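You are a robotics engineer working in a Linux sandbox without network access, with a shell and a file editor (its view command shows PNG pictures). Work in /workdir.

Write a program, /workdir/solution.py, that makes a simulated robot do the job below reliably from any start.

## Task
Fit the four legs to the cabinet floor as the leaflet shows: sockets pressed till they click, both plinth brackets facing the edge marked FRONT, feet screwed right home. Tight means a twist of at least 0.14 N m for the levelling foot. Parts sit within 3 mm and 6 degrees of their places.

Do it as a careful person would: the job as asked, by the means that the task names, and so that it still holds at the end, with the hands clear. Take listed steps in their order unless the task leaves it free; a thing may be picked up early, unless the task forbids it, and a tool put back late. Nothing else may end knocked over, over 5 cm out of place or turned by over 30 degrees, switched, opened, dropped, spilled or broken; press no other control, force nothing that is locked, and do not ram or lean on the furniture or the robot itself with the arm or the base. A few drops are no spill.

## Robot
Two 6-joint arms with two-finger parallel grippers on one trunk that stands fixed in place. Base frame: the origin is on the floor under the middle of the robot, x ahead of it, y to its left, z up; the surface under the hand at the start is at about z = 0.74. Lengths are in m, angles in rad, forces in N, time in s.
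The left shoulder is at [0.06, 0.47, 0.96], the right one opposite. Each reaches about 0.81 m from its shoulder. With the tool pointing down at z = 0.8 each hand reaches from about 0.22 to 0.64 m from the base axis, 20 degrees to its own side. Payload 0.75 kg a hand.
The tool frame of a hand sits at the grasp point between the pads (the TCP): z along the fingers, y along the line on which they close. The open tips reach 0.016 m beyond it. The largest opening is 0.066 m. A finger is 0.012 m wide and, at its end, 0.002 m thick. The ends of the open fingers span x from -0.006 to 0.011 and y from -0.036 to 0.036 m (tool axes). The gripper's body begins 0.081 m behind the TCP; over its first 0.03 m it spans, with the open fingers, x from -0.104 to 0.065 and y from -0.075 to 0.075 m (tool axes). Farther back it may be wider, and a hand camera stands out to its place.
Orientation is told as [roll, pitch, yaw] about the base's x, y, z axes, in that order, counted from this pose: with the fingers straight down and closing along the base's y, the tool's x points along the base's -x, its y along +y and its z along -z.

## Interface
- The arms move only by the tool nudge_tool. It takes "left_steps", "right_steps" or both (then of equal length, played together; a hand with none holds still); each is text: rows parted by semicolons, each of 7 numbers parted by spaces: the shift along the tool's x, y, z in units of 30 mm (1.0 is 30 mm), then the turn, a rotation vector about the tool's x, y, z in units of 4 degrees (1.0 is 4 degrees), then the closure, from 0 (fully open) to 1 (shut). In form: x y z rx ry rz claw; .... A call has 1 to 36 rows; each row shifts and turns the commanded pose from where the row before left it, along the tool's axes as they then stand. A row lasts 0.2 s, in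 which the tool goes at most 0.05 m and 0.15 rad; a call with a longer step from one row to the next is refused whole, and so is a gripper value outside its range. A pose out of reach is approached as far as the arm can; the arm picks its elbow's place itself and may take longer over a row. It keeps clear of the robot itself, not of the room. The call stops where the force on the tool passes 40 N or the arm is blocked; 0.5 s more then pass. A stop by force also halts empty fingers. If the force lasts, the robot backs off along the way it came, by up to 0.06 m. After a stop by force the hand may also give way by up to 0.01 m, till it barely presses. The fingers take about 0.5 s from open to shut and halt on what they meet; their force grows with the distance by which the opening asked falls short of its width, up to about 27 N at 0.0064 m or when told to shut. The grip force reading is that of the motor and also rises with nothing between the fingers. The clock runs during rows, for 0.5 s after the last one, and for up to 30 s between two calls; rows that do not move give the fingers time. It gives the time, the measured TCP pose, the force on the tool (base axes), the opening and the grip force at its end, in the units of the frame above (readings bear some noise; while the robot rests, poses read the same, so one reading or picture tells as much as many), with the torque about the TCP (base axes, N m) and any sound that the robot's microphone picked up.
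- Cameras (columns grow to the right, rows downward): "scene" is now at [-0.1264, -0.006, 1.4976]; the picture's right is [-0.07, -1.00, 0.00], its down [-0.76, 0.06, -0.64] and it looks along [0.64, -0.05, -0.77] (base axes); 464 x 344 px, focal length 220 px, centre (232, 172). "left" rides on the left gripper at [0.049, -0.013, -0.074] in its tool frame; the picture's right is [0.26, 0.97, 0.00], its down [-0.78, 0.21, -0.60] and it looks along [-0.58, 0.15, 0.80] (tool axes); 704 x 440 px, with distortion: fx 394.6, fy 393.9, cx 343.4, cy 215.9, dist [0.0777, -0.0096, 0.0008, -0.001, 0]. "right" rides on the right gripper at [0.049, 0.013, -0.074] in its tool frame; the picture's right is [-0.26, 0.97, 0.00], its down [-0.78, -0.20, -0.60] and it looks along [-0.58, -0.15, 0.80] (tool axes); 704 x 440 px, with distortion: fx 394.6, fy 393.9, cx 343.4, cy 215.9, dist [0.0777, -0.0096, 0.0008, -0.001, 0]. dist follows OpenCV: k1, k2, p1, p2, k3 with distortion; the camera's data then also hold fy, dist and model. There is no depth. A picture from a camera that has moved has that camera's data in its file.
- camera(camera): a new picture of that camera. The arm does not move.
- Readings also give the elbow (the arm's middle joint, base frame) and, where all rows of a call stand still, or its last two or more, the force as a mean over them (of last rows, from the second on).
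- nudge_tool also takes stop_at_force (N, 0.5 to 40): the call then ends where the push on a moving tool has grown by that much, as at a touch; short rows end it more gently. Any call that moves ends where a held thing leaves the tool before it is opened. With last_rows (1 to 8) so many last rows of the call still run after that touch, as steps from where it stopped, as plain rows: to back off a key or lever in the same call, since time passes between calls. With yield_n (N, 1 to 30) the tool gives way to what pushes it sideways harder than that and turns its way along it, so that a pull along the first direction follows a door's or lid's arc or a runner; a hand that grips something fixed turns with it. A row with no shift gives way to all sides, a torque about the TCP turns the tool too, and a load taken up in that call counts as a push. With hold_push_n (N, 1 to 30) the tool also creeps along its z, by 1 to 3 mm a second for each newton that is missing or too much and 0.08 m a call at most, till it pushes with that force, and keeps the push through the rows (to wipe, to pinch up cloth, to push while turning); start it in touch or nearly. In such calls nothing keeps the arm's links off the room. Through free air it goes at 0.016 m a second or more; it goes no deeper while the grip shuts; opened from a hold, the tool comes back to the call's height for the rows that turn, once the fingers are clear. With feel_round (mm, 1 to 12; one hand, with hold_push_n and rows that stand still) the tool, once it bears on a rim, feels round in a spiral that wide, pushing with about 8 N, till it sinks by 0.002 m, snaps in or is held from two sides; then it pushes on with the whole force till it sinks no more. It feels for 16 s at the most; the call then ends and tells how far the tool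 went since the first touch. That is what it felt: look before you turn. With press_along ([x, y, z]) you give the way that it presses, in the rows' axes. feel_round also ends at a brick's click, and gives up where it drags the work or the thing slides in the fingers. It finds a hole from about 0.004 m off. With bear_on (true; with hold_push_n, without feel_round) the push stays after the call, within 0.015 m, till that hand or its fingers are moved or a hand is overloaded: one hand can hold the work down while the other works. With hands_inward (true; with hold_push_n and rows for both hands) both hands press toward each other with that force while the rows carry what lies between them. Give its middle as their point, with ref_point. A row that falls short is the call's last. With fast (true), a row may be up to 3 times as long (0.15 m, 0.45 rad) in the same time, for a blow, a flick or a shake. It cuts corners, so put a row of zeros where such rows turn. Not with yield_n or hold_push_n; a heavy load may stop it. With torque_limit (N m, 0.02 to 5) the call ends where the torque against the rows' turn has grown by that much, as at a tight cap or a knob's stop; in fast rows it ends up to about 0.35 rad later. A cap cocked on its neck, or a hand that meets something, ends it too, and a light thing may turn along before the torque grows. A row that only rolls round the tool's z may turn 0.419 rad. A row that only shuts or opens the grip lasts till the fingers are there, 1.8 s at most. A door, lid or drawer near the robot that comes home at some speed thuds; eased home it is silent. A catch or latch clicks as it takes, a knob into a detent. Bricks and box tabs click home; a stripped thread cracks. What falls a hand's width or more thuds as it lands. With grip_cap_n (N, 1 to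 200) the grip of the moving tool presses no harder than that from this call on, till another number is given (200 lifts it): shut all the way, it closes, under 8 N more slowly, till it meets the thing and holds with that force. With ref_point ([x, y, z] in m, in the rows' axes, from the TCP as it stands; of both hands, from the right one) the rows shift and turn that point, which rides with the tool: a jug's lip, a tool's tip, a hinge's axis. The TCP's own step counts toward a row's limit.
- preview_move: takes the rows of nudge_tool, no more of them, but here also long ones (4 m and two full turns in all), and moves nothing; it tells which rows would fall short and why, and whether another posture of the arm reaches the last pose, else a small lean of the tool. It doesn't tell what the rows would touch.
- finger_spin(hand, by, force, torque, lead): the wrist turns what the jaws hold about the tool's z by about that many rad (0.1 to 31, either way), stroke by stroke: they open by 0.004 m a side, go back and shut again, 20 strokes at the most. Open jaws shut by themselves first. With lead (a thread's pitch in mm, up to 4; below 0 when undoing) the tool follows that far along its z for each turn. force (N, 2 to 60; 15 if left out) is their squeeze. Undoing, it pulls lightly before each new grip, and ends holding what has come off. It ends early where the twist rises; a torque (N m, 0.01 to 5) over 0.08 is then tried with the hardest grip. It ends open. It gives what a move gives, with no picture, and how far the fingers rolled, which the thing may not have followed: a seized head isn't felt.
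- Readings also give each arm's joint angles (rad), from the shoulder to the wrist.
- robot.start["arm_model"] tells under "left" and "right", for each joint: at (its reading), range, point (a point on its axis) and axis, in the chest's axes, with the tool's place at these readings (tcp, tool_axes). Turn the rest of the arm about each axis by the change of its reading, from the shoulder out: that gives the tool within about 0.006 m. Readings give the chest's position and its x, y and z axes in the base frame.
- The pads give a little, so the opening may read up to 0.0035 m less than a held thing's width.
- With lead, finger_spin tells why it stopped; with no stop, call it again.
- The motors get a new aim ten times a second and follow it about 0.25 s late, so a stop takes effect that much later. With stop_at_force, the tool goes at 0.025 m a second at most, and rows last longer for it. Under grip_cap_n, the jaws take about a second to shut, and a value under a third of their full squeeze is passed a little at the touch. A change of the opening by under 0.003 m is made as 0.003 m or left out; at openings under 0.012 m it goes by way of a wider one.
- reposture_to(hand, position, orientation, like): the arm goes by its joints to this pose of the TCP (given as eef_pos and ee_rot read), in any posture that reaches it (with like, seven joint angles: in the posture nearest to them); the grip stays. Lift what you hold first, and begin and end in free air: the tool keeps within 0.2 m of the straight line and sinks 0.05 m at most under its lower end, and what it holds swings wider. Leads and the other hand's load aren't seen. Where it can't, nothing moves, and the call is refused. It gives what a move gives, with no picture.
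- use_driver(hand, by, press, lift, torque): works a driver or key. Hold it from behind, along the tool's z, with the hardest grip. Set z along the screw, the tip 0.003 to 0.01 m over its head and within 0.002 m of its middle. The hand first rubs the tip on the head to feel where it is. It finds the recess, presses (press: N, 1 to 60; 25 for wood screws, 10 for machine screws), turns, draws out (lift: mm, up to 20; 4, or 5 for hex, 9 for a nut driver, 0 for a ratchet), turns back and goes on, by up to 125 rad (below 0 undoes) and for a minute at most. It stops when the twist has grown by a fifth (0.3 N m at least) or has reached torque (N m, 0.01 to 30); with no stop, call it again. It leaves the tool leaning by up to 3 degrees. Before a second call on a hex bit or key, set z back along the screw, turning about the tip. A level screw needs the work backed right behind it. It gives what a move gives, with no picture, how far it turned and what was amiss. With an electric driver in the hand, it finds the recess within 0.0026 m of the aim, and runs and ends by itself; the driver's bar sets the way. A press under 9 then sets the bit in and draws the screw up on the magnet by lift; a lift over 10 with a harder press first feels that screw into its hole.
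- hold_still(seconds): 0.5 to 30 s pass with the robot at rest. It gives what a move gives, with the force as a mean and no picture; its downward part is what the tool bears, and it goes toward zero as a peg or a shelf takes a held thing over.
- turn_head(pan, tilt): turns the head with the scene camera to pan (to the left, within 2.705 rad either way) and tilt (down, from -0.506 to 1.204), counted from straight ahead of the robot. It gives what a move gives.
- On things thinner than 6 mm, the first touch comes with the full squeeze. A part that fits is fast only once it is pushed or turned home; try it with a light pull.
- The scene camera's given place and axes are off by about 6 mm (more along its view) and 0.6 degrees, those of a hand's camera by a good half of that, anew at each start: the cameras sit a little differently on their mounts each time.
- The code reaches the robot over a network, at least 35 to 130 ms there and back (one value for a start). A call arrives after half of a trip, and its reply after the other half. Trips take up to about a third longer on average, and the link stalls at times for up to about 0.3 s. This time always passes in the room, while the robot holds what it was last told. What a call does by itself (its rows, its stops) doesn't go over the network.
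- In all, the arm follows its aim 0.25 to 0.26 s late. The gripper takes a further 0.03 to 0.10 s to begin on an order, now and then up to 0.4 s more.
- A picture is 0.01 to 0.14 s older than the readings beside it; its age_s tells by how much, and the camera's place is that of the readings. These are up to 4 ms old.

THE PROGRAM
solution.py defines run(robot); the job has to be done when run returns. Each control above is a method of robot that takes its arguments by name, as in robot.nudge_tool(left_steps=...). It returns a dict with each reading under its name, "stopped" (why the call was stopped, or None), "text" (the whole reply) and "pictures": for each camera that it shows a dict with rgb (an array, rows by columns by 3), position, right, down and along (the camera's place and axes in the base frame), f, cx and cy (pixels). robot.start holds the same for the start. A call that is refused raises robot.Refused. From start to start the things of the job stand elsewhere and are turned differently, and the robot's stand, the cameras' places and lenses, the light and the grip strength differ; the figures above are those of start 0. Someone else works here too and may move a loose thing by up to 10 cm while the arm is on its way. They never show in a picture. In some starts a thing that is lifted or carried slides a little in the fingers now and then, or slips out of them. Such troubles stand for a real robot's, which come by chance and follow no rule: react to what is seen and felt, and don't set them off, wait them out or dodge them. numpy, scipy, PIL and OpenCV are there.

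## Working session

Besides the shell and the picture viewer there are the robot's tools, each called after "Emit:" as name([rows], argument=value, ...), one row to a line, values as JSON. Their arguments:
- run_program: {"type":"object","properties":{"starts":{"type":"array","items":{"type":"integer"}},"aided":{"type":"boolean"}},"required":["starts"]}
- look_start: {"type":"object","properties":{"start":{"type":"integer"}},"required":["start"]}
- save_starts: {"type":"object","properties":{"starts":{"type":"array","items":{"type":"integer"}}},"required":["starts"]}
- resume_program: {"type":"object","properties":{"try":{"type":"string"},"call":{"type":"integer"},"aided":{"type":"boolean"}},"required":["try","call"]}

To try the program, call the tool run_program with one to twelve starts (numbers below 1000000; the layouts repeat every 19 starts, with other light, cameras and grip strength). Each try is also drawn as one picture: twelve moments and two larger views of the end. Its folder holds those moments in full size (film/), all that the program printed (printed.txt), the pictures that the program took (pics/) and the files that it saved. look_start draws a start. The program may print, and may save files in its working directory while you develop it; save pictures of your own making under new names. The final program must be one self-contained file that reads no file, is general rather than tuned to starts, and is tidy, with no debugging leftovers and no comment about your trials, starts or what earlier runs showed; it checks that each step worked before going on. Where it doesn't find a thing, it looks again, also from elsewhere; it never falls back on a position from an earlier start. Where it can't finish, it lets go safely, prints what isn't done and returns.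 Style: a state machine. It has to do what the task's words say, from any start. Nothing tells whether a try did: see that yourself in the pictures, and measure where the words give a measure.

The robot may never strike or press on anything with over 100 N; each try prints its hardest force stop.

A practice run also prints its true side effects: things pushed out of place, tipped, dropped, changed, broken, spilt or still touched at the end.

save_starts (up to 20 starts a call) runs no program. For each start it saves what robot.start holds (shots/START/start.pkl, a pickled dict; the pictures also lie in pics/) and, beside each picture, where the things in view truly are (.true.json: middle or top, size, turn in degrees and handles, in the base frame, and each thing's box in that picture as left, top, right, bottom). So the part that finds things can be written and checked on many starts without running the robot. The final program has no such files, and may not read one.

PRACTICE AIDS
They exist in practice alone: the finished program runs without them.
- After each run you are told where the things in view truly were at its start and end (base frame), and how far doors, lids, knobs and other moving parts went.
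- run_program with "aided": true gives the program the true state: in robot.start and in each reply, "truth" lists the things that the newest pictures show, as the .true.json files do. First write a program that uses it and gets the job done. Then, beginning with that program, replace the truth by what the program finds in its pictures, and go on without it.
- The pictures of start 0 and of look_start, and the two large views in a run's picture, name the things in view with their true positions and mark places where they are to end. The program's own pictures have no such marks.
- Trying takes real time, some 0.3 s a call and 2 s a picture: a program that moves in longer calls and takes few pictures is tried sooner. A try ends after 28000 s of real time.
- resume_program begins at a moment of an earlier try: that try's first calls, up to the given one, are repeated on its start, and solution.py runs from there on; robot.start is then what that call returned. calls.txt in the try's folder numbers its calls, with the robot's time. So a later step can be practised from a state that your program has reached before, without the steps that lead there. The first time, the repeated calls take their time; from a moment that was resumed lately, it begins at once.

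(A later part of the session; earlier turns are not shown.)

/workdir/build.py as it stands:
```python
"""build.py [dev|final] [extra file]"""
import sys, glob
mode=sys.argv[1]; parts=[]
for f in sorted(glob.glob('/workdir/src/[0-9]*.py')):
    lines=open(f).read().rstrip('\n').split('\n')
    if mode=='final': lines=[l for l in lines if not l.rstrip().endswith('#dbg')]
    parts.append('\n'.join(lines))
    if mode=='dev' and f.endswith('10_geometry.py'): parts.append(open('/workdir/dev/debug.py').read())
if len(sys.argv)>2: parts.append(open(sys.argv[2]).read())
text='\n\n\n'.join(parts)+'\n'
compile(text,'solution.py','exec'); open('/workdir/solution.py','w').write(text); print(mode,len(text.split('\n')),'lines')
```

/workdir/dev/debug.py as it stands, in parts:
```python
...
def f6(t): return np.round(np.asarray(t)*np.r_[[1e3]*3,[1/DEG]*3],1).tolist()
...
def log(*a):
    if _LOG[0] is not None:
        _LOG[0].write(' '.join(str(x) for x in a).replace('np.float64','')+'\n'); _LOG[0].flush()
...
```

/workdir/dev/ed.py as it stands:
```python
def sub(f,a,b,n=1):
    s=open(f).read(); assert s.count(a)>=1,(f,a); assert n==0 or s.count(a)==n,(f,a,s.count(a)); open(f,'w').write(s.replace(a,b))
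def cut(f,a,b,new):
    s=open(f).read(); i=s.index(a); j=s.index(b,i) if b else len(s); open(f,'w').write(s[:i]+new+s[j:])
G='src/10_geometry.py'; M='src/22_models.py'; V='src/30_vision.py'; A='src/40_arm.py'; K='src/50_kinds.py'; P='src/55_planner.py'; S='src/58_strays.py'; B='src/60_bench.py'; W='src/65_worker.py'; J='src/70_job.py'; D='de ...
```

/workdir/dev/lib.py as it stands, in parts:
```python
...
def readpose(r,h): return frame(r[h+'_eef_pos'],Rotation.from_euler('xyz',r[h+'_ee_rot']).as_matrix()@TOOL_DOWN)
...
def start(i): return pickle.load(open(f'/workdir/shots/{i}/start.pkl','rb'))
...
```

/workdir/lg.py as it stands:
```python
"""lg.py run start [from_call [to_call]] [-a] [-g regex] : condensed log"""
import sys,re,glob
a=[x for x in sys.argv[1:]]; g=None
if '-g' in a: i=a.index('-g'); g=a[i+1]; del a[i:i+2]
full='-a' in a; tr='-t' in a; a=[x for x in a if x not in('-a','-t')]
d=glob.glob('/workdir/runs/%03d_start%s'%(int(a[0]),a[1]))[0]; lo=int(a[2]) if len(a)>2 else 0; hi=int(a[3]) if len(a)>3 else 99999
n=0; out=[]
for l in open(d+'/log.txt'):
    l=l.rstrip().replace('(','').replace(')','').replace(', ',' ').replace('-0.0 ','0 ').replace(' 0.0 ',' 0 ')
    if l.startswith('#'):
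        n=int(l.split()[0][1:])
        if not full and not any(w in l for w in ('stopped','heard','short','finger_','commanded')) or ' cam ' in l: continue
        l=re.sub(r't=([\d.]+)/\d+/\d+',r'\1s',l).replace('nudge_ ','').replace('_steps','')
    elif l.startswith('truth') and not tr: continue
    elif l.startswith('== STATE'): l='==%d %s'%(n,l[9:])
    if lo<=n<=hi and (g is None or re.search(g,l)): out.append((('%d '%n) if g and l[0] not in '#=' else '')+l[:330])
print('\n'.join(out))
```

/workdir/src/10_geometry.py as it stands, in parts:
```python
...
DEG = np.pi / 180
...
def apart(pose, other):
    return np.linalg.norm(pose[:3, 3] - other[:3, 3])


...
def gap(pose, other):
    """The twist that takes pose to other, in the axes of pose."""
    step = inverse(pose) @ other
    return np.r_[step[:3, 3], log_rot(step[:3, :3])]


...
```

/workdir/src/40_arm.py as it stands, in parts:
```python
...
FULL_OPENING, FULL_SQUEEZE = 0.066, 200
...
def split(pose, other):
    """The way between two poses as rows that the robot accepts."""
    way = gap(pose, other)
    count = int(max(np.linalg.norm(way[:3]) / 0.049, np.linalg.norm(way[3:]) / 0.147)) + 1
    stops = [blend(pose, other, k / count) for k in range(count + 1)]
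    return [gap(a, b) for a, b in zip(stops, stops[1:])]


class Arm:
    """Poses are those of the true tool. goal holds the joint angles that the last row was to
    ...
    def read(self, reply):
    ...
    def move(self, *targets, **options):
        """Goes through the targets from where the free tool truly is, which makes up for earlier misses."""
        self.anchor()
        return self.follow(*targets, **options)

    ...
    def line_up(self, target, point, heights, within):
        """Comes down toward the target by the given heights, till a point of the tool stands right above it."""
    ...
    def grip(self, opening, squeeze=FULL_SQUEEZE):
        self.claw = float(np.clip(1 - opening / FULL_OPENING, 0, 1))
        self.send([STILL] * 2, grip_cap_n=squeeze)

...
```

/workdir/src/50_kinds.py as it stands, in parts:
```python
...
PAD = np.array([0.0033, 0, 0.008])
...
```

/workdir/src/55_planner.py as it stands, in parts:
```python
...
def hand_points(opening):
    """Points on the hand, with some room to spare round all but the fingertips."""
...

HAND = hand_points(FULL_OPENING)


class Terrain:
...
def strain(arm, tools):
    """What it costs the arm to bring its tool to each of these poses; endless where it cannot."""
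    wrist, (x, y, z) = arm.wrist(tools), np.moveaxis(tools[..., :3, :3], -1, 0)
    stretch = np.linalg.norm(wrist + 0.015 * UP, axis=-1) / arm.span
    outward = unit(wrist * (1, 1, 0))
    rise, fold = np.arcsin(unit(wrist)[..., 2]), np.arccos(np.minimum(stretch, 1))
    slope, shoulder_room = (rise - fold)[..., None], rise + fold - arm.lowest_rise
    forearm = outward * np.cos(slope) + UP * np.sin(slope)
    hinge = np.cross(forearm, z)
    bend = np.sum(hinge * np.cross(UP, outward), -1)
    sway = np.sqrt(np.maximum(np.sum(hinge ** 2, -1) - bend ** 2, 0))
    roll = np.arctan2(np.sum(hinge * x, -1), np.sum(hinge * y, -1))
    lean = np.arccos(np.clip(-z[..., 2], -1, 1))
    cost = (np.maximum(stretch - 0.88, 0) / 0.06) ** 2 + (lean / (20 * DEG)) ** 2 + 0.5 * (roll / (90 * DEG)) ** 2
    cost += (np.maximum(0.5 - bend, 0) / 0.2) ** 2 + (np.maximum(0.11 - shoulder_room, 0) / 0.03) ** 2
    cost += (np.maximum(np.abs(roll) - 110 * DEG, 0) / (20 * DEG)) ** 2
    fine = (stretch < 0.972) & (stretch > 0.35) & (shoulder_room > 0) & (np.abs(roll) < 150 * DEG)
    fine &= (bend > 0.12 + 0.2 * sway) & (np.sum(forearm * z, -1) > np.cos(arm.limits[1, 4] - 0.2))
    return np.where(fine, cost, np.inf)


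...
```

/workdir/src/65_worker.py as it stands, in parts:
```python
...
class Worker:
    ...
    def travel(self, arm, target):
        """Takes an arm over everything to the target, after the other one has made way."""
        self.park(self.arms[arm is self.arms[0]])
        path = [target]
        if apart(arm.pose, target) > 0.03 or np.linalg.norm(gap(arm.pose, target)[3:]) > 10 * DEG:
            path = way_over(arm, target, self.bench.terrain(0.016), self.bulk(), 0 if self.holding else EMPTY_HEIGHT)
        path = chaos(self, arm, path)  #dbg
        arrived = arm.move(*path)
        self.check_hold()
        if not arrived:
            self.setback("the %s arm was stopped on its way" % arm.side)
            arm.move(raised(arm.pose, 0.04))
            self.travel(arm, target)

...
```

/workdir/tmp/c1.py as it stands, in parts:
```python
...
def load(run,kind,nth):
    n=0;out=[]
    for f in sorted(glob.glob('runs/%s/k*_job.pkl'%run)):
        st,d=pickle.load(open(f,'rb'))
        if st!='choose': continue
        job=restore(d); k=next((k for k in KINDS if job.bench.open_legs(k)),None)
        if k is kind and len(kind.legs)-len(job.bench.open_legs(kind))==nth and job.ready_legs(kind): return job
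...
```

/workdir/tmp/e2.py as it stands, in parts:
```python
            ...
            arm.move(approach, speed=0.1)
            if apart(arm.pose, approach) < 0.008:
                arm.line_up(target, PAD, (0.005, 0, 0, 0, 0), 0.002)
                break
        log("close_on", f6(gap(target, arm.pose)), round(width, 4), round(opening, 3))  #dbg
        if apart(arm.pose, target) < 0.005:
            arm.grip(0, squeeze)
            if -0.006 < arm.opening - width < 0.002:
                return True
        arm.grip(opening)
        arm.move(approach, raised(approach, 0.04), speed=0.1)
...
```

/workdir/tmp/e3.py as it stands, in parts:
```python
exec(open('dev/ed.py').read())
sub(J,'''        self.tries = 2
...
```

```bash
cd /workdir && python3 lg.py 41 5 450 500 -t | cut -c1-200; echo; python3 lg.py 41 5 681 712 -t | cut -c1-200; python3 lg.py 41 5 36 62 | cut -c1-150
```

```text
stray tube 1.13 [0.78 0.7  0.59] 0.87 [0.4803 -0.2071 0.7616 -115.1 101.4]
stray tube 1.12 [0.78 0.7  0.59] 0.87 [0.4803 -0.2071 0.7616 -115.0 101.4]
stray tube 1.12 [0.78 0.69 0.59] 0.87 [0.4805 -0.2069 0.7613 -115.0 101.7]
==450 choose tube right -1 1
truth ['g tube' 0.344 -0.15 0.807 4.0 0 'g tube' 0.472 -0.22 0.764 70.0 101 'g tube' 0.514 -0.139 0.806 4.0 0 'g tube' 0.327 0.12 0.807 4.0 0]
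chosen tube right 24.3 [0.4803 -0.2071 0.7616 -111.4 101.4] tilt 93 tool 8
==450 pick tube right -1 1
truth ['g tube' 0.344 -0.15 0.807 4.0 0 'g tube' 0.472 -0.22 0.764 70.0 101 'g tube' 0.514 -0.139 0.806 4.0 0 'g tube' 0.327 0.12 0.807 4.0 0]
confirm tube 0.6 168 [-3.1 -1.5 0.6 0.3 -0.1 -0.0]
line_up 0 [ 0.4  1.  -1.1] 0.38
line_up 1 [-0.2  0.7  0.1] 0.41
close_on [-0.6 0.4 0 0.0 0.2 0.3] 0.0319 0.066
held tube 0.41 80 [-1.9 -0.4 -1.6 -1.1 1.7 0.2] 0.0308
held tube 0.41 80 [-1.9 -0.4 -1.6 -1.1 1.7 0.1] 0.0308
==458 carry tube right -1 1
truth ['g tube' 0.344 -0.15 0.807 4.0 0 'g tube' 0.472 -0.22 0.774 70.0 101 'g tube' 0.514 -0.139 0.806 4.0 0 'g tube' 0.327 0.12 0.807 4.0 0]
place 22.5 None [-0.03 -0.035 0.0207 180.0 94.5] tool 1
lookout [6.9 0.101]
held tube 0.5 88 [-1.5 -0.2 -0.5 0.2 -1.4 -1.5] 0.0308
held tube 0.57 91 [-1.4 -0.3 -0.5 0.1 -1.5 -3.7] 0.0308
sight right 1.0 71 [-0.1 0 -0.2 0 0.1 0.0]
==461 set_down tube right None
truth ['g tube' 0.344 -0.15 0.807 4.0 0 'g tube' 0.378 -0.048 0.798 4.0 96 'g tube' 0.514 -0.139 0.806 4.0 0 'g tube' 0.327 0.12 0.807 4.0 0]
line_up 0 [-0.1 -1.2 -0.7] 0.4
line_up 1 [-0.3 -0.6 -0.4] 0.32
line_up 2 [-0.5  0.7  0.5] 0.06
down [-0.5 -1.3 0.1 0 0.0 -0.1] [ 0.3 -1.5  6.5]
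==467 choose tube right None
truth ['g tube' 0.344 -0.15 0.807 4.0 0 'g tube' 0.375 -0.047 0.777 5.0 94 'g tube' 0.514 -0.139 0.806 4.0 0 'g tube' 0.327 0.12 0.807 4.0 0]
chosen tube left 17.6 [0.3925 -0.05 0.7782 -176.6 94.5] tilt 43 tool 52
==467 pick tube left None
truth ['g tube' 0.344 -0.15 0.807 4.0 0 'g tube' 0.375 -0.047 0.777 5.0 94 'g tube' 0.514 -0.139 0.806 4.0 0 'g tube' 0.327 0.12 0.807 4.0 0]
confirm tube 0.84 226 [0.2 1.1 -2.4 -0.8 0 -0.1]
#471 786.3s left=7 [0.3007 -0.0673 0.8643] [-2.0 8.1 8.2] 0.0657 left hand out of reach approached as far as the arm can: row 3 row 3: the arm would meet the robot's body; short by 0.012 m and 0 rad
#472 787.1s left=5 [0.3007 -0.0675 0.8643] [-2.4 7.7 8.2] 0.0657 left hand out of reach approached as far as the arm can: row 1 row 1: the arm would meet the robot's body; short by 0.018 m and 0 rad
#473 787.9s left=5 [0.3008 -0.0676 0.8643] [-2.2 6.8 8.5] 0.0657 left hand out of reach approached as far as the arm can: row 1 row 1: the arm would meet the robot's body; short by 0.017 m and 0 rad
close_on [31.8 -0.9 -77.4 -0.5 -1.2 1.2] 0.032 0.066
#475 789.6s left=8 [0.3008 -0.0678 0.8643] [-2.2 7.0 7.7] 0.0657 left hand out of reach approached as far as the arm can: row 1 row 1: the arm would meet the robot's body; short by 0.018 m and 0 rad
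SETBACK the fingers did not get hold of a tube
==476 search tube left None
truth ['g tube' 0.344 -0.15 0.807 4.0 0 'g tube' 0.375 -0.047 0.777 5.0 94 'g tube' 0.514 -0.139 0.806 4.0 0 'g tube' 0.327 0.12 0.807 4.0 0]
stray tube 1.24 [0.78 0.88 0.69] 0.91 [0.3964 -0.0488 0.7736 -177.1 96.1]
stray tube 1.24 [0.78 0.88 0.69] 0.91 [0.3964 -0.0488 0.7736 -177.1 96.0]
==486 choose tube left None
truth ['g tube' 0.344 -0.15 0.807 4.0 0 'g tube' 0.375 -0.047 0.777 5.0 94 'g tube' 0.514 -0.139 0.806 4.0 0 'g tube' 0.327 0.12 0.807 4.0 0]
chosen tube left 19.2 [0.3964 -0.0488 0.7736 -176.3 96.1] tilt 51 tool 45
==486 pick tube left None
truth ['g tube' 0.344 -0.15 0.807 4.0 0 'g tube' 0.375 -0.047 0.777 5.0 94 'g tube' 0.514 -0.139 0.806 4.0 0 'g tube' 0.327 0.12 0.807 4.0 0]
confirm tube 0.89 230 [-4.3 1.7 0.8 -0.6 -1.6 -0.0]
line_up 0 [-0.6 -1.8 -0.8] 0.26
line_up 1 [ 1.  -2.6  2.3] 0.47
line_up 2 [ 1.1 -1.5  1.3] 0.29
close_on [-1.5 -1.5 -0.3 0.2 -0.1 -0.1] 0.032 0.066
held tube 0.81 184 [-1.3 -0.6 0.2 -1.1 0.4 -0.7] 0.0306
==496 carry tube left None
truth ['g tube' 0.344 -0.15 0.807 4.0 0 'g tube' 0.375 -0.047 0.786 6.0 95 'g tube' 0.514 -0.139 0.806 4.0 0 'g tube' 0.327 0.12 0.807 4.0 0]
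place 12.3 None [0.005 0.035 0.023 15.0 0.0] tool 51
held tube 0.82 184 [0.1 0.4 -1.4 0.7 -1.4 0.5] 0.0302
==500 set_down tube left None
truth ['g tube' 0.344 -0.15 0.807 4.0 0 'g tube' 0.423 0.026 0.819 199.0 0 'g tube' 0.514 -0.139 0.806 4.0 0 'g tube' 0.327 0.12 0.807 4.0 0]

stray foot 1.13 [0.84 0.8  0.79] 0.64 [0.4583 -0.2365 0.7586 48.8 178.1]
==681 choose foot right 1 -1
truth ['g foot' 0.462 -0.229 0.761 118.0 180 'g foot' 0.476 -0.391 0.767 -2.0 0 'g foot' 0.551 -0.394 0.767 -2.0 0 'g foot' 0.626 -0.397 0.767 -2.0 0]
chosen foot right 35.8 [0.4583 -0.2365 0.7586 25.2 178.1] tilt 135 tool 45
==681 pick foot right 1 -1
truth ['g foot' 0.462 -0.229 0.761 118.0 180 'g foot' 0.476 -0.391 0.767 -2.0 0 'g foot' 0.551 -0.394 0.767 -2.0 0 'g foot' 0.626 -0.397 0.767 -2.0 0]
confirm foot 0.73 78 [-3.3 -0.9 4.0 -0.7 1.7 0.0]
line_up 0 [ 0.1 -0.1 -0.3] 0.23
line_up 1 [0.2 0.2 0.6] 0.32
close_on [-0.5 -0.3 -0.4 -0.1 0 0.3] 0.0194 0.066
held foot 0.67 88 [0.3 2.7 -0.2 0 0.3 -0.2] 0.0201
held foot 0.66 87 [0.3 2.7 -0.2 0.1 0.3 -0.2] 0.0201
==689 carry foot right 1 -1
truth ['g foot' 0.464 -0.227 0.773 117.0 180 'g foot' 0.476 -0.391 0.767 -2.0 0 'g foot' 0.551 -0.394 0.767 -2.0 0 'g foot' 0.626 -0.397 0.767 -2.0 0]
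place 43.8 None [-0.065 0 0.014 180.0 180.0] tool 45
held foot 0.67 86 [0.1 0.2 0.3 0.5 0.1 -0.1] 0.0201
held foot 0.68 85 [0.1 0.2 0.3 0.5 0.1 -0.1] 0.0201
==692 set_down foot right None
truth ['g foot' 0.357 -0.013 0.797 140.0 180 'g foot' 0.476 -0.391 0.767 -2.0 0 'g foot' 0.551 -0.394 0.767 -2.0 0 'g foot' 0.626 -0.397 0.767 -2.0 0]
line_up 0 [0.3 0.5 2.2] 0.3
line_up 1 [-0.1 -0.5  0.1] 0.22
line_up 2 [-0.9 -0.9 -1.7] 0.53
down [-1.1 0.5 -1.1 -0.4 0.1 0.0] [-3.1 -3.8  7.6]
==698 choose foot right None
truth ['g foot' 0.356 -0.013 0.779 140.0 180 'g foot' 0.476 -0.391 0.767 -2.0 0 'g foot' 0.551 -0.394 0.767 -2.0 0 'g foot' 0.626 -0.397 0.767 -2.0 0]
chosen foot left 30.1 [0.3563 -0.0174 0.7717 -153.4 180.0] tilt 127 tool 53
==698 pick foot left None
truth ['g foot' 0.356 -0.013 0.779 140.0 180 'g foot' 0.476 -0.391 0.767 -2.0 0 'g foot' 0.551 -0.394 0.767 -2.0 0 'g foot' 0.626 -0.397 0.767 -2.0 0]
confirm foot 0.67 116 [1.2 0 0 0 0 -0.0]
#703 1205.2s left=6 [0.3053 -0.0305 0.8676] [-3.2 7.1 8.5] 0.0657 left hand out of reach approached as far as the arm can: row 3 row 3: the arm would meet the robot's body; short by 0.018 m and 0 rad
#704 1205.9s left=5 [0.3054 -0.0307 0.8677] [-2.5 7.2 7.4] 0.0657 left hand out of reach approached as far as the arm can: row 1 row 1: the arm would meet the robot's body; short by 0.015 m and 0 rad
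#705 1206.7s left=5 [0.3054 -0.0308 0.8678] [-2.7 7.0 8.6] 0.0657 left hand out of reach approached as far as the arm can: row 1 row 1: the arm would meet the robot's body; short by 0.016 m and 0 rad
close_on [29.9 -2.8 -68.4 0.1 -1.0 1.0] 0.0194 0.066
#707 1208.4s left=8 [0.3056 -0.031 0.8677] [-2.5 6.7 7.4] 0.0657 left hand out of reach approached as far as the arm can: row 1 row 1: the arm would meet the robot's body; short by 0.016 m and 0 rad
SETBACK the fingers did not get hold of a foot
==708 search foot left None
truth ['g foot' 0.356 -0.013 0.779 140.0 180 'g foot' 0.476 -0.391 0.767 -2.0 0 'g foot' 0.551 -0.394 0.767 -2.0 0 'g foot' 0.626 -0.397 0.767 -2.0 0]
stock tube True 0.69 178 [0.4036 -0.3086 0.7689 0 0.0]
stock foot True 0.85 126 [0.5473 -0.3974 0.7729 0 0.0]
stock foot True 0.87 129 [0.6221 -0.4009 0.7729 0 0.0]
stock foot True 0.89 95 [0.4739 -0.394 0.7729 0 0.0]
stock foot True 0.8 107 [0.3974 -0.3922 0.7729 0 0.0]
stock tube True 0.87 169 [0.4786 -0.3116 0.7689 0 0.0]
stock tube True 0.72 170 [0.5537 -0.3151 0.7689 0 0.0]
stock tube True 0.76 165 [0.6277 -0.318 0.7689 0 0.0]
==44 search None None None
stray socket -0.49 [0.52 0.41 0.53] -1.94 [0.4205 -0.1018 0.7168 -129.1 119.0]
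stray socket -0.51 [0.24 0.27 0.34] -1.59 [0.4452 -0.2117 0.7228 84.1 37.1]
stray socket -0.51 [0.53 0.43 0.24] -1.83 [0.4259 -0.144 0.7217 162.7 125.7]
```

```bash
cd /workdir && python3 lg.py 41 5 20 110 -a | grep -v 'nudge_\|line_up\|height' | cut -c1-150 | sed -n '8,70p'; cat > tmp/body.py <<'EOF'
exec(open('/workdir/dev/lib.py').read())
import re
class R: pass
seen=set(); allw=[]
for d in sorted(glob.glob('runs/0[234]*_start*')):
    if not os.path.exists(d+'/raw.pkl'): continue
    f=open(d+'/raw.pkl','rb')
    while True:
        try: n,k,r=pickle.load(f)
        except Exception: break
        for side in ('left','right'):
            if side+'_eef_pos' not in r or side+'_steps' not in k: continue
            p=readpose(r,side); w=p[:3,3]-0.186*p[:3,2]
            if "robot's body" in r.get('text',''):
                key=(d,tuple(w.round(2)))
                if key not in seen: seen.add(key); print(d[5:],side,p[:3,3],w.round(3),np.array(r[side+'_elbow']),round(np.arccos(-p[2,2])/DEG))
            else: allw.append(np.r_[w[0],w[1]*(1 if side=='left' else -1),w[2]])
allw=np.array(allw)
for y in np.arange(-0.2,0.5,0.05):
    s=allw[(allw[:,1]>=y)&(allw[:,1]<y+0.05)]
    if len(s): print(round(y,2),len(s),s[s[:,0].argmin()].round(3))
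s=start(0); r=R(); r.start=s; print(Arm(r,'left').hand_length)
EOF
python3 tmp/body.py
```

```text
#27 37.5s right=21 [0.2806 -0.3508 0.986] [2.3 1.7 0.6] 0.0659
==27 take_stock None None None
#28 39.8s left=9 [0.2719 0.22 0.9505] [-1.4 1.3 -1.1] 0.0659
stock socket False 0.79 234 [0.4852 0.3323 0.7499 5.3 0.0]
stock socket False 0.75 181 [0.5235 0.2092 0.7499 0.7 0.0]
stock socket False 0.89 236 [0.3598 0.1971 0.7499 3.6 0.0]
stock bracket False 0.69 135 [0.6756 0.2966 0.7389 -29.7 0.0]
stock bracket False 0.83 135 [0.6186 0.2081 0.7389 41.7 0.0]
#30 44.4s left=9 [0.2775 0.3668 0.9679] [1.7 -1.2 -0.4] 0.0659
stock socket False 0.91 255 [0.4849 0.3321 0.7499 5.1 0.0]
#32 48.0s left=10 [0.4469 0.3574 0.9544] [-4.3 0.8 -1.1] 0.0659
#34 51.0s left=9 [0.453 0.2118 0.9613] [-3.2 2.9 0.2] 0.0659
#36 55.0s left=12 [0.2864 0.3682 0.9868] [2.2 -0.9 1.0] 0.0659
#37 57.3s right=9 [0.265 -0.2083 0.958] [-1.7 -1.8 -0.9] 0.0659
stock tube True 0.69 178 [0.4036 -0.3086 0.7689 0 0.0]
stock foot True 0.85 126 [0.5473 -0.3974 0.7729 0 0.0]
stock foot True 0.87 129 [0.6221 -0.4009 0.7729 0 0.0]
stock foot True 0.89 95 [0.4739 -0.394 0.7729 0 0.0]
#39 61.2s right=9 [0.2707 -0.3503 0.97] [2.5 1.4 0.8] 0.0659
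stock foot True 0.8 107 [0.3974 -0.3922 0.7729 0 0.0]
#41 65.2s right=10 [0.4468 -0.3427 0.9502] [-2.6 -0.1 -1.3] 0.0659
stock tube True 0.87 169 [0.4786 -0.3116 0.7689 0 0.0]
stock tube True 0.72 170 [0.5537 -0.3151 0.7689 0 0.0]
stock tube True 0.76 165 [0.6277 -0.318 0.7689 0 0.0]
#43 69.0s right=9 [0.449 -0.2082 0.9637] [-3.8 -1.3 0.0] 0.0659
==44 search None None None
#45 73.2s right=14 [0.2159 -0.4127 0.937] [1.2 1.6 0.8] 0.0659
#47 76.7s right=9 [0.2034 -0.2787 0.9278] [-1.1 -1.8 -0.7] 0.0659
#49 80.2s right=9 [0.2073 -0.1362 0.933] [-0.6 -2.2 -0.9] 0.0659
#51 83.6s right=12 [0.2786 -0.3496 0.9899] [2.4 1.3 0.4] 0.0659
#52 87.2s left=15 [0.2082 0.0011 0.921] [-0.8 5.0 -0.9] 0.0659
#54 91.3s left=15 [0.2852 0.3687 0.9859] [1.9 -1.5 1.5] 0.0659
#55 94.7s right=14 [0.3048 -0.0557 0.9241] [-2.2 -4.3 -1.7] 0.0659
#57 98.3s right=15 [0.2684 -0.1394 0.9383] [1.5 2.0 0.1] 0.0659
#59 102.4s right=17 [0.308 -0.2294 0.9349] [2.4 2.5 -0.5] 0.0659
stray socket -0.49 [0.52 0.41 0.53] -1.94 [0.4205 -0.1018 0.7168 -129.1 119.0]
stray socket -0.51 [0.24 0.27 0.34] -1.59 [0.4452 -0.2117 0.7228 84.1 37.1]
stray socket -0.51 [0.53 0.43 0.24] -1.83 [0.4259 -0.144 0.7217 162.7 125.7]
#61 113.7s right=17 [0.2798 -0.3511 0.9851] [2.4 1.3 0.4] 0.0659
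#62 116.7s left=12 [0.2105 0.1436 0.9253] [-1.3 3.8 -1.5] 0.0659
#64 120.0s left=9 [0.2202 0.2792 0.9385] [2.3 -2.5 1.0] 0.0659
stock socket False 0.77 204 [0.5232 0.2093 0.7499 0.1 0.0]
stock socket False 0.81 246 [0.3494 0.3203 0.7499 170.5 0.0]
==65 choose None None None
chosen socket left 0.5 [0.5232 0.2093 0.7499 0.1 0.0] tilt 0 tool 0
==65 pick socket left None
#66 124.6s left=15 [0.5114 0.2125 0.8003] [-1.4 0.7 2.1] 0.0659
confirm socket 0.86 221 [0.2 -0.1 0 0.0 0 0.6]
#68 125.7s left=2 [0.5251 0.2126 0.792] [-4.7 3.0 -0.1] 0.0659
#69 126.7s left=2 [0.528 0.209 0.7854] [-1.5 0.1 0.7] 0.0659
#70 127.6s left=2 [0.5287 0.209 0.7821] [-1.8 -0.3 0.9] 0.0659
#71 128.6s left=2 [0.5265 0.2114 0.779] [-1.8 0.7 0.8] 0.0659
close_on [0.7 1.1 0.9 -0.3 0.2 0.1] 0.0402 0.066
#72 130.3s left=2 grip_cap_n=200 [0.5266 0.2111 0.7789] [-1.9 1.1 2.1] 0.039
#73 131.4s left=3 [0.5255 0.2124 0.7872] [-0.9 0.1 -3.0] 0.039
held socket 0.74 145 [-0.9 0.2 -0.1 0.2 0.1 0.4] 0.039
==74 carry socket left None
place 0.4 -1 1 [-0.085 0.135 0 0.0 0.0] tool 0
lookout [4.3 0.039]
#75 134.5s left=10 [0.4538 0.0459 0.8185] [-4.3 5.6 0.5] 0.039
held socket 0.8 154 [-0.1 0 0 0.0 0.1 -0.0] 0.039
sight left 0.96 145 [-0.1 0.5 0.8 0 -0.1 0.0]
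#77 136.7s left=7 [0.462 0.0911 0.8198] [5.0 -3.8 -2.3] 0.039
041_start5 left [ 0.3007 -0.0673  0.8643] [ 0.149 -0.068  0.972] [0.099  0.2021 1.103 ] 55
041_start5 left [ 0.3053 -0.0305  0.8676] [ 0.151 -0.03   0.972] [0.0998 0.223  1.1361] 56
-0.1 72 [ 0.104 -0.075  0.983]
-0.05 828 [ 0.079 -0.031  1.058]
-0.0 2267 [0.161 0.044 1.044]
0.05 2300 [0.136 0.095 1.008]
0.1 8442 [0.139 0.127 1.002]
0.15 3800 [0.172 0.179 1.071]
0.2 1072 [0.161 0.212 1.066]
0.25 879 [0.189 0.278 1.135]
0.3 1012 [0.226 0.3   1.169]
0.35 1663 [0.231 0.358 1.118]
0.4 411 [0.191 0.427 1.138]
0.45 57 [0.213 0.495 1.149]
0.1997485669535579
```

```bash
cd /workdir && cat > tmp/body.py <<'EOF'
exec(open('/workdir/dev/lib.py').read())
allw=[]
for d in sorted(glob.glob('runs/0[34]*_start*')):
    if not os.path.exists(d+'/raw.pkl'): continue
    f=open(d+'/raw.pkl','rb')
    while True:
        try: n,k,r=pickle.load(f)
        except Exception: break
        for side in ('left','right'):
            if side+'_eef_pos' not in r or side+'_steps' not in k: continue
            p=readpose(r,side); w=p[:3,3]-0.2*p[:3,2]; s=1 if side=='left' else -1
            e=np.array(r[side+'_elbow'])
            allw.append(np.r_[w[0],w[1]*s,w[2],e[0],e[1]*s,e[2],np.arccos(-p[2,2])/DEG,"robot's body" in r.get('text',''),int(d.split('_')[0][5:]),int(d.split('start')[1])])
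allw=np.array(allw); ok=allw[allw[:,7]==0]
for z in np.arange(0.86,1.08,0.02):
    s=ok[(ok[:,2]>=z)&(ok[:,2]<z+0.02)]
    if len(s): print(round(z,2),len(s),s[np.hypot(s[:,0],s[:,1]).argmin()].round(3))
print(allw[allw[:,7]==1].round(3))
EOF
python3 tmp/body.py
```

```text
0.9 75 [ 0.174 -0.041  0.916  0.121  0.199  1.088 43.839  0.    34.     7.   ]
0.92 187 [ 0.167 -0.048  0.931  0.116  0.2    1.092 54.657  0.    40.    41.   ]
0.94 304 [ 0.181 -0.039  0.944  0.122  0.208  1.104 41.798  0.    37.    26.   ]
0.96 775 [ 0.14  -0.03   0.98   0.1    0.223  1.136 55.994  0.    41.     5.   ]
0.98 3590 [ 0.07  -0.04   0.999  0.065  0.224  1.141 44.295  0.    37.    31.   ]
1.0 3254 [ 0.123 -0.032  1.009  0.09   0.232  1.149 31.562  0.    33.     3.   ]
1.02 2029 [ 0.166  0.036  1.034  0.106  0.281  1.196 24.047  0.    34.     1.   ]
1.04 2526 [ 0.157  0.043  1.057  0.1    0.296  1.208 20.931  0.    38.    27.   ]
1.06 3918 [ 0.074 -0.034  1.07   0.066  0.249  1.171 25.614  0.    33.     3.   ]
1.08 1130 [ 0.174  0.085  1.098  0.098  0.341  1.235 21.493  0.    37.    31.   ]
[[ 0.138 -0.069  0.98   0.099  0.202  1.103 54.614  1.    41.     5.   ]
 [ 0.138 -0.069  0.98   0.099  0.202  1.103 54.614  1.    41.     5.   ]
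 [ 0.138 -0.069  0.98   0.099  0.202  1.103 54.612  1.    41.     5.   ]
 [ 0.138 -0.068  0.98   0.099  0.202  1.102 54.61   1.    41.     5.   ]
 [ 0.14  -0.03   0.98   0.1    0.223  1.136 55.939  1.    41.     5.   ]
 [ 0.139 -0.03   0.979  0.1    0.223  1.136 56.055  1.    41.     5.   ]
 [ 0.139 -0.03   0.979  0.1    0.223  1.136 56.055  1.    41.     5.   ]
 [ 0.14  -0.03   0.98   0.1    0.223  1.136 55.994  1.    41.     5.   ]]/workdir/tmp/body.py:13: RuntimeWarning: invalid value encountered in arccos
  allw.append(np.r_[w[0],w[1]*s,w[2],e[0],e[1]*s,e[2],np.arccos(-p[2,2])/DEG,"robot's body" in r.get('text',''),int(d.split('_')[0][5:]),int(d.split('start')[1])])
```

```bash
cd /workdir && cat > tmp/e4.py <<'EOF'
exec(open('dev/ed.py').read())
sub(P,'''    cost += (np.maximum(np.abs(roll) - 110 * DEG, 0) / (20 * DEG)) ** 2
''','''    cost += (np.maximum(np.abs(roll) - 110 * DEG, 0) / (20 * DEG)) ** 2
    cost += (np.maximum(TRUNK_ROOM - np.linalg.norm((wrist + arm.shoulder)[..., :2], axis=-1), 0) / 0.015) ** 2
''')
sub(P,'''HAND = hand_points(FULL_OPENING)
''','''HAND = hand_points(FULL_OPENING)
TRUNK_ROOM = 0.23
''')
sub(W,'''            if apart(arm.pose, approach) < 0.008:
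                arm.line_up(target, PAD, (0.005, 0, 0, 0, 0), 0.002)
                break
        log("close_on", f6(gap(target, arm.pose)), round(width, 4), round(opening, 3))  #dbg
        if apart(arm.pose, target) < 0.005:
            arm.grip(0, squeeze)
            if -0.006 < arm.opening - width < 0.002:
                return True
''','''            if apart(arm.pose, approach) < 0.008:
                arm.line_up(target, PAD, (0.005, 0, 0, 0, 0), 0.002)
            log("close_on", f6(gap(target, arm.pose)), round(width, 4), round(opening, 3))  #dbg
            if apart(arm.pose, target) < 0.005:
                arm.grip(0, squeeze)
                if -0.006 < arm.opening - width < 0.002:
                    return True
                break
''')
sub(W,"arrived = arm.move(*path)","arrived = arm.move(*path, speed=0.12 if self.holding else 0.2)")
EOF
python3 tmp/e4.py; python3 lg.py 41 14 336 406 | grep -v '^line_up\|^height' | cut -c1-160 | head -40; python3 lg.py 41 43 700 740 -t| cut -c1-170 | head -40
```

```text
close_on [0 0.5 1.8 0 0.2 0.2] 0.0319 0.066
held tube 0.73 184 [1.3 0.3 -1.9 -0.1 -0.5 0.5] 0.03
==341 carry tube right -1 -1
place 0.5 1 -1 [0.085 -0.135 0.03 0 0.0] tool 7
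lookout [8.1 0.057]
held tube 0.75 191 [0.1 0 0 0 -0.1 0.1] 0.03
sight right 0.91 113 [-0.1 -0.3 0 0 -0.1 -0.0]
CHAOS dropped tube 7 [0.4784 -0.1645 0.8798 73.3 173.9]
==345 recover tube right 1 -1
SETBACK a tube slipped out
==346 search tube right 1 -1
stray tube 1.27 [0.93 0.84 0.9 ] 0.77 [0.7424 -0.2125 0.7569 -76.6 95.6]
stray tube 1.27 [0.92 0.84 0.9 ] 0.77 [0.7424 -0.2124 0.7568 -76.6 95.6]
stray tube 1.26 [0.92 0.81 0.89] 0.77 [0.7422 -0.2126 0.7571 -76.7 95.5]
==380 choose tube right 1 -1
chosen tube right 4.0 [0.668 -0.335 0.7713 -3.9 0.0] tilt 15 tool 15
==380 pick tube right 1 -1
confirm tube 0.92 204 [1.0 -0.2 0 0.0 0 -0.0]
close_on [-0.7 -0.4 0.5 0.1 -0.1 0.1] 0.0319 0.066
held tube 0.76 192 [0.5 0.1 -2.2 0.4 0 0.3] 0.0309
==389 carry tube right 1 -1
place 1.8 1 -1 [0.085 -0.135 0.03 0 0.0] tool 14
lookout [8.4 0.057]
held tube 0.65 169 [0.2 0 -0.1 -0.1 0 0.0] 0.0309
held tube 0.64 169 [0.1 0 -0.1 -0.1 0 0.1] 0.0309
sight right 0.94 90 [-0.1 0.1 0 0 0 0.0]
==392 insert tube right 1 -1
==404 inspect tube right 1 -1
side tube 0.93 185 [0.1 -1.6 -2.3 0.2 0.6 -0.0]
==406 choose tube right 1 -1
chosen tube left inf [0.4404 -0.2532 0.7555 -4.6 94.1] tilt 0 tool 94
Traceback most recent call last:
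  File "solution.py" line 2007 in run
    state = state
  File "solution.py" line 2106 in choose
    raise Stuck"no way to take a " + kind.name
<run_path>.Stuck: no way to take a tube

==406 withdraw tube left 1 -1
stray foot 1.12 [0.72 0.79 0.8 ] 0.7 [0.3582 -0.1092 0.7828 -87.9 59.8]
stray foot 1.12 [0.71 0.79 0.79] 0.7 [0.3582 -0.1093 0.7827 -74.2 59.7]
stray foot 0.86 [0.36 0.46 0.54] 0.82 [0.3633 -0.1068 0.7771 71.4 74.5]
==704 choose foot right None
truth ['g foot' 0.5 -0.15 0.842 33.0 0 'g foot' 0.359 -0.1 0.777 37.0 59 'g foot' 0.551 -0.394 0.767 -2.0 0 'g foot' 0.626 -0.397 0.767 -2.0 0]
chosen foot right 15.3 [0.3582 -0.1092 0.7805 -72.4 60.0] tilt 79 tool 19
==704 pick foot right None
truth ['g foot' 0.5 -0.15 0.842 33.0 0 'g foot' 0.359 -0.1 0.777 37.0 59 'g foot' 0.551 -0.394 0.767 -2.0 0 'g foot' 0.626 -0.397 0.767 -2.0 0]
confirm foot 0.76 131 [-0.4 1.5 -0.7 -0.3 0 0.2]
line_up 0 [-2.   1.6 -0.1] 0.55
line_up 1 [-0.9 -2.2 -2.3] 0.41
line_up 2 [ 0.5 -1.5 -2. ] 0.21
close_on [0.8 0 2.4 -0.1 0.1 0.1] 0.052 0.066
held foot 0.73 108 [-0.7 0 2.3 0 -0.1 0.0] 0.0504
==713 carry foot right None
truth ['g foot' 0.5 -0.15 0.842 33.0 0 'g foot' 0.359 -0.1 0.788 38.0 60 'g foot' 0.551 -0.394 0.767 -2.0 0 'g foot' 0.626 -0.397 0.767 -2.0 0]
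place 13.3 None [0.005 -0.035 0.0255 165.0 82.0] tool 3
lookout [7.7 0.089]
held foot 0.71 101 [0.0 0.1 -0.1 0.1 0.1 0.0] 0.0504
sight right 1.0 68 [0.6 0 0.2 0 0 0.0]
==716 set_down foot right None
truth ['g foot' 0.5 -0.15 0.842 33.0 0 'g foot' 0.421 -0.06 0.8 -50.0 82 'g foot' 0.551 -0.394 0.767 -2.0 0 'g foot' 0.626 -0.397 0.767 -2.0 0]
line_up 0 [ 0.3 -1.1  1.6] 0.3
line_up 1 [0.  1.6 1. ] 0.51
line_up 2 [-1.1  0.1 -1.1] 0.19
down [-0.9 -0.4 0.8 -0.2 0 -0.1] [-4.2 -5.2  7.7]
==722 choose foot right None
truth ['g foot' 0.5 -0.15 0.842 33.0 0 'g foot' 0.437 -0.073 0.777 230.0 59 'g foot' 0.551 -0.394 0.767 -2.0 0 'g foot' 0.626 -0.397 0.767 -2.0 0]
chosen foot left 7.0 [0.4218 -0.06 0.7805 168.4 60.0] tilt 22 tool 39
==722 pick foot left None
truth ['g foot' 0.5 -0.15 0.842 33.0 0 'g foot' 0.437 -0.073 0.777 230.0 59 'g foot' 0.551 -0.394 0.767 -2.0 0 'g foot' 0.626 -0.397 0.767 -2.0 0]
confirm foot 0.34 49 [-5.3 20.7 -9.3 0 0 -0.0]
SETBACK a foot is not where it was
==726 search foot left None
truth ['g foot' 0.5 -0.15 0.842 33.0 0 'g foot' 0.437 -0.073 0.777 230.0 59 'g foot' 0.551 -0.394 0.767 -2.0 0 'g foot' 0.626 -0.397 0.767 -2.0 0]
stray foot 1.23 [0.71 0.76 0.82] 0.94 [0.4288 -0.0814 0.7848 -136.6 60.8]
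stray foot 1.23 [0.71 0.77 0.82] 0.93 [0.4287 -0.0814 0.7849 -153.6 60.9]
stray foot 0.95 [0.18 0.57 0.76] 0.9 [0.4217 -0.0833 0.7909 23.2 146.1]
==736 choose foot left None
truth ['g foot' 0.5 -0.15 0.842 33.0 0 'g foot' 0.437 -0.073 0.777 230.0 59 'g foot' 0.551 -0.394 0.767 -2.0 0 'g foot' 0.626 -0.397 0.767 -2.0 0]
```

```bash
cd /workdir && for d in runs/0[0-3]*_start*; do if [ -f $d/log.txt ] && ! grep -q CHAOS $d/log.txt; then grep -H 'slipped out' $d/log.txt | cut -c6-80; fi; done; grep -B2 -A3 'slipped out' runs/037_start*/log.txt runs/038_start*/log.txt| grep '#' | cut -c6-260
```

```text
025_start0/log.txt:SETBACK a socket slipped out
025_start0/log.txt:SETBACK a socket slipped out
033_start0/log.txt:SETBACK a socket slipped out
034_start12/log.txt:SETBACK a tube slipped out
037_start29/log.txt:SETBACK a socket slipped out
037_start29/log.txt:SETBACK a tube slipped out
037_start29/log.txt:SETBACK a tube slipped out
037_start36/log.txt:SETBACK a foot slipped out
037_start29/log.txt-#192 t=295.0/337/20 nudge_ right_steps=21 [0.3323, 0.0098, 0.8381] [1.0, 0.4, -1.2] 0.0 stopped in row 4 (right hand): the held thing left the tool; the commanded pose is now the measured one
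037_start29/log.txt-#193 t=296.4/338/20 nudge_ right_steps=2 grip_cap_n=200 [0.332, 0.0094, 0.8379] [0.3, -0.1, 0.1] 0.0657 
037_start29/log.txt-#194 t=300.4/340/20 nudge_ right_steps=17 [0.2894, -0.3551, 0.991] [2.6, 1.4, 0.2] 0.0657 
037_start29/log.txt-#356 t=546.8/595/34 nudge_ left_steps=11 [0.45, 0.1614, 0.8786] [0.7, 1.0, 0.1] 0.0 stopped in row 8 (left hand): the held thing left the tool; the commanded pose is now the measured one
037_start29/log.txt-#357 t=548.2/595/34 nudge_ left_steps=2 grip_cap_n=200 [0.45, 0.1614, 0.8786] [-0.6, 0.0, -0.1] 0.066 
037_start29/log.txt-#358 t=551.8/597/34 nudge_ left_steps=15 [0.1953, 0.0448, 0.955] [-0.9, 3.2, -0.1] 0.066 
037_start29/log.txt-#537 t=863.2/1028/53 nudge_ left_steps=11 [0.3879, 0.0934, 0.8788] [-1.5, 1.2, -0.4] 0.0 heard: thud, thud stopped in row 5 (left hand): the held thing left the tool; the commanded pose is now the measured one
037_start29/log.txt-#538 t=864.6/1029/53 nudge_ left_steps=2 grip_cap_n=200 [0.3886, 0.0934, 0.8787] [0.5, 0.2, 0.4] 0.066 
037_start29/log.txt-#539 t=868.2/1032/53 nudge_ left_steps=15 [0.1957, 0.0383, 0.9581] [-0.6, 0.2, -1.5] 0.066 
037_start36/log.txt-#731 t=1221.2/1504/52 nudge_ left_steps=12 [0.3722, 0.0172, 0.8907] [1.4, -1.3, 0.1] 0.0 stopped in row 4 (left hand): the held thing left the tool; the commanded pose is now the measured one
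037_start36/log.txt-#732 t=1222.6/1505/52 nudge_ left_steps=2 grip_cap_n=200 [0.3721, 0.0183, 0.8906] [-0.6, 1.8, 0.1] 0.0656 
037_start36/log.txt-#733 t=1226.6/1509/52 nudge_ left_steps=17 [0.2024, 0.0006, 0.9585] [0.4, -0.4, -1.7] 0.0656 
```

```bash
cd /workdir && python3 build.py final && awk 'length>120 {print FILENAME":"FNR": "length}' solution.py | wc -l; for f in src/*.py; do awk -v f=$f 'length>120 && !/#dbg$/ {print f":"FNR": "$0}' $f; done; cat > dev/unused.py <<'EOF'
import ast,re,collections
src=open('/workdir/solution.py').read(); t=ast.parse(src)
uses=collections.Counter()
for n in ast.walk(t):
    if isinstance(n,ast.Name) and isinstance(n.ctx,ast.Load): uses[n.id]+=1
    if isinstance(n,ast.Attribute) and isinstance(n.ctx,ast.Load): uses[n.attr]+=1
for n in ast.walk(t):
    if isinstance(n,(ast.FunctionDef,ast.ClassDef)) and not uses[n.name] and not n.name.startswith('__'): print('def',n.name)
    if isinstance(n,ast.Attribute) and isinstance(n.ctx,ast.Store) and not uses[n.attr]: print('attr',n.attr,n.lineno)
    if isinstance(n,ast.FunctionDef):
        loads={x.id for x in ast.walk(n) if isinstance(x,ast.Name) and isinstance(x.ctx,ast.Load)}
        for v in {x.id for x in ast.walk(n) if isinstance(x,ast.Name) and isinstance(x.ctx,ast.Store)}|{a.arg for a in n.args.args}:
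            if v not in loads and v not in('_','self'): print('local',n.name,v)
for n in t.body:
    if isinstance(n,ast.Assign):
        for x in ast.walk(n):
            if isinstance(x,ast.Name) and isinstance(x.ctx,ast.Store) and not uses[x.id]: print('global',x.id)
EOF
python3 dev/unused.py
```

```text
final 2205 lines
19
src/22_models.py:39:         shape.hull([w * half + (k + step) / 12 * rise + (x, 0, 0) for w in (1, -1) for step in (0, 1) for x in (0, 0.002)])
src/30_vision.py:81:             small = [cv2.resize(layer, None, fx=0.5, fy=0.5, interpolation=cv2.INTER_AREA) for layer in self.channel(colour)]
src/30_vision.py:86:                 across = np.float32(np.cos(k * np.pi / 8)) * slopes[:, 0] + np.float32(np.sin(k * np.pi / 8)) * slopes[:, 1]
src/30_vision.py:175:     merit = np.where((here >= before) & (here > after), here / (here + 0.04), 0) * np.exp(-0.5 * (steps / (0.8 * reach)) ** 2)
src/30_vision.py:247:         return merits(picture, shape.colour, *outline.edges, twisted(pose, draws @ root.T)) * (1 - 0.006 * np.sum(draws ** 2, 1))
src/30_vision.py:256:     return max((refine(picture, shape, start, doubt, pose) for start in starts), key=lambda fit: fit.support * (1 + fit.match))
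src/40_arm.py:232:         drawn, fingers, doubt = inverse(self.drawn_mount), finger_shape(self.opening), doubt_of(spread(3.5, 7, 0.2, 0.2))
src/55_planner.py:103:         risk = 2 * np.any(np.abs(released - settled) > 0.01, (1, 2)) + 30 * np.maximum(edge + 0.13 - settled[:, 0, 3], 0)
src/55_planner.py:105:         fitting = {arm: effort(arm, homes[:, None] @ kind.grips, terrain).min(0) + kind.misfit(kind.grips) for arm in arms}
src/55_planner.py:117:         rolls = np.array([upright(yaw=roll * DEG) for roll in (ALL_ROUND if self.kind.round and not part.erect else [0])])
src/55_planner.py:128:         """For the part as it is held: the cost of its best place, that place on the floor, and its leg if it is a seat."""
src/55_planner.py:140:                            arm.true_chain(arm.angles + share * turning)[0][:3, :3]) for share in np.linspace(0, 1, count + 1)])
src/58_strays.py:35:         return filling + merits(self.picture, self.kind.shape.colour, *self.kind.edges, inverse(self.picture.pose) @ poses, self.blind)
src/58_strays.py:48:     seeds = np.argsort(-sum(clue.at(middles + random.normal(size=(4, *middles.shape)) * 0.007).mean(0) for clue in clues))[:count]
src/58_strays.py:52:         return sum(clue.rate(poses.reshape(-1, 4, 4) @ frame(-kind.centre), ground) for clue in clues).reshape(poses.shape[:-2])
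src/60_bench.py:116:         clear = [terrain.clearance(tools, hand) > 0 for terrain, hand in ((roomy, HAND), (roomy, hands), (tight, hands))]
src/60_bench.py:203:         fits = [refine(picture, TENON, pose @ upright(yaw=yaw * DEG), doubt_of(spread(0.4, 0.4, 0.1, 0.5)), reaches=(3, 2))
src/60_bench.py:258:         """Notes a stray part: as put in if it has dropped into an open seat, as resting if it does, or else as it was seen."""
src/70_job.py:34:         undone = ["%s of the %s %s leg" % (kind.name, "front" if leg[0] < 0 else "back", "left" if leg[1] > 0 else "right")
attr force 775
```

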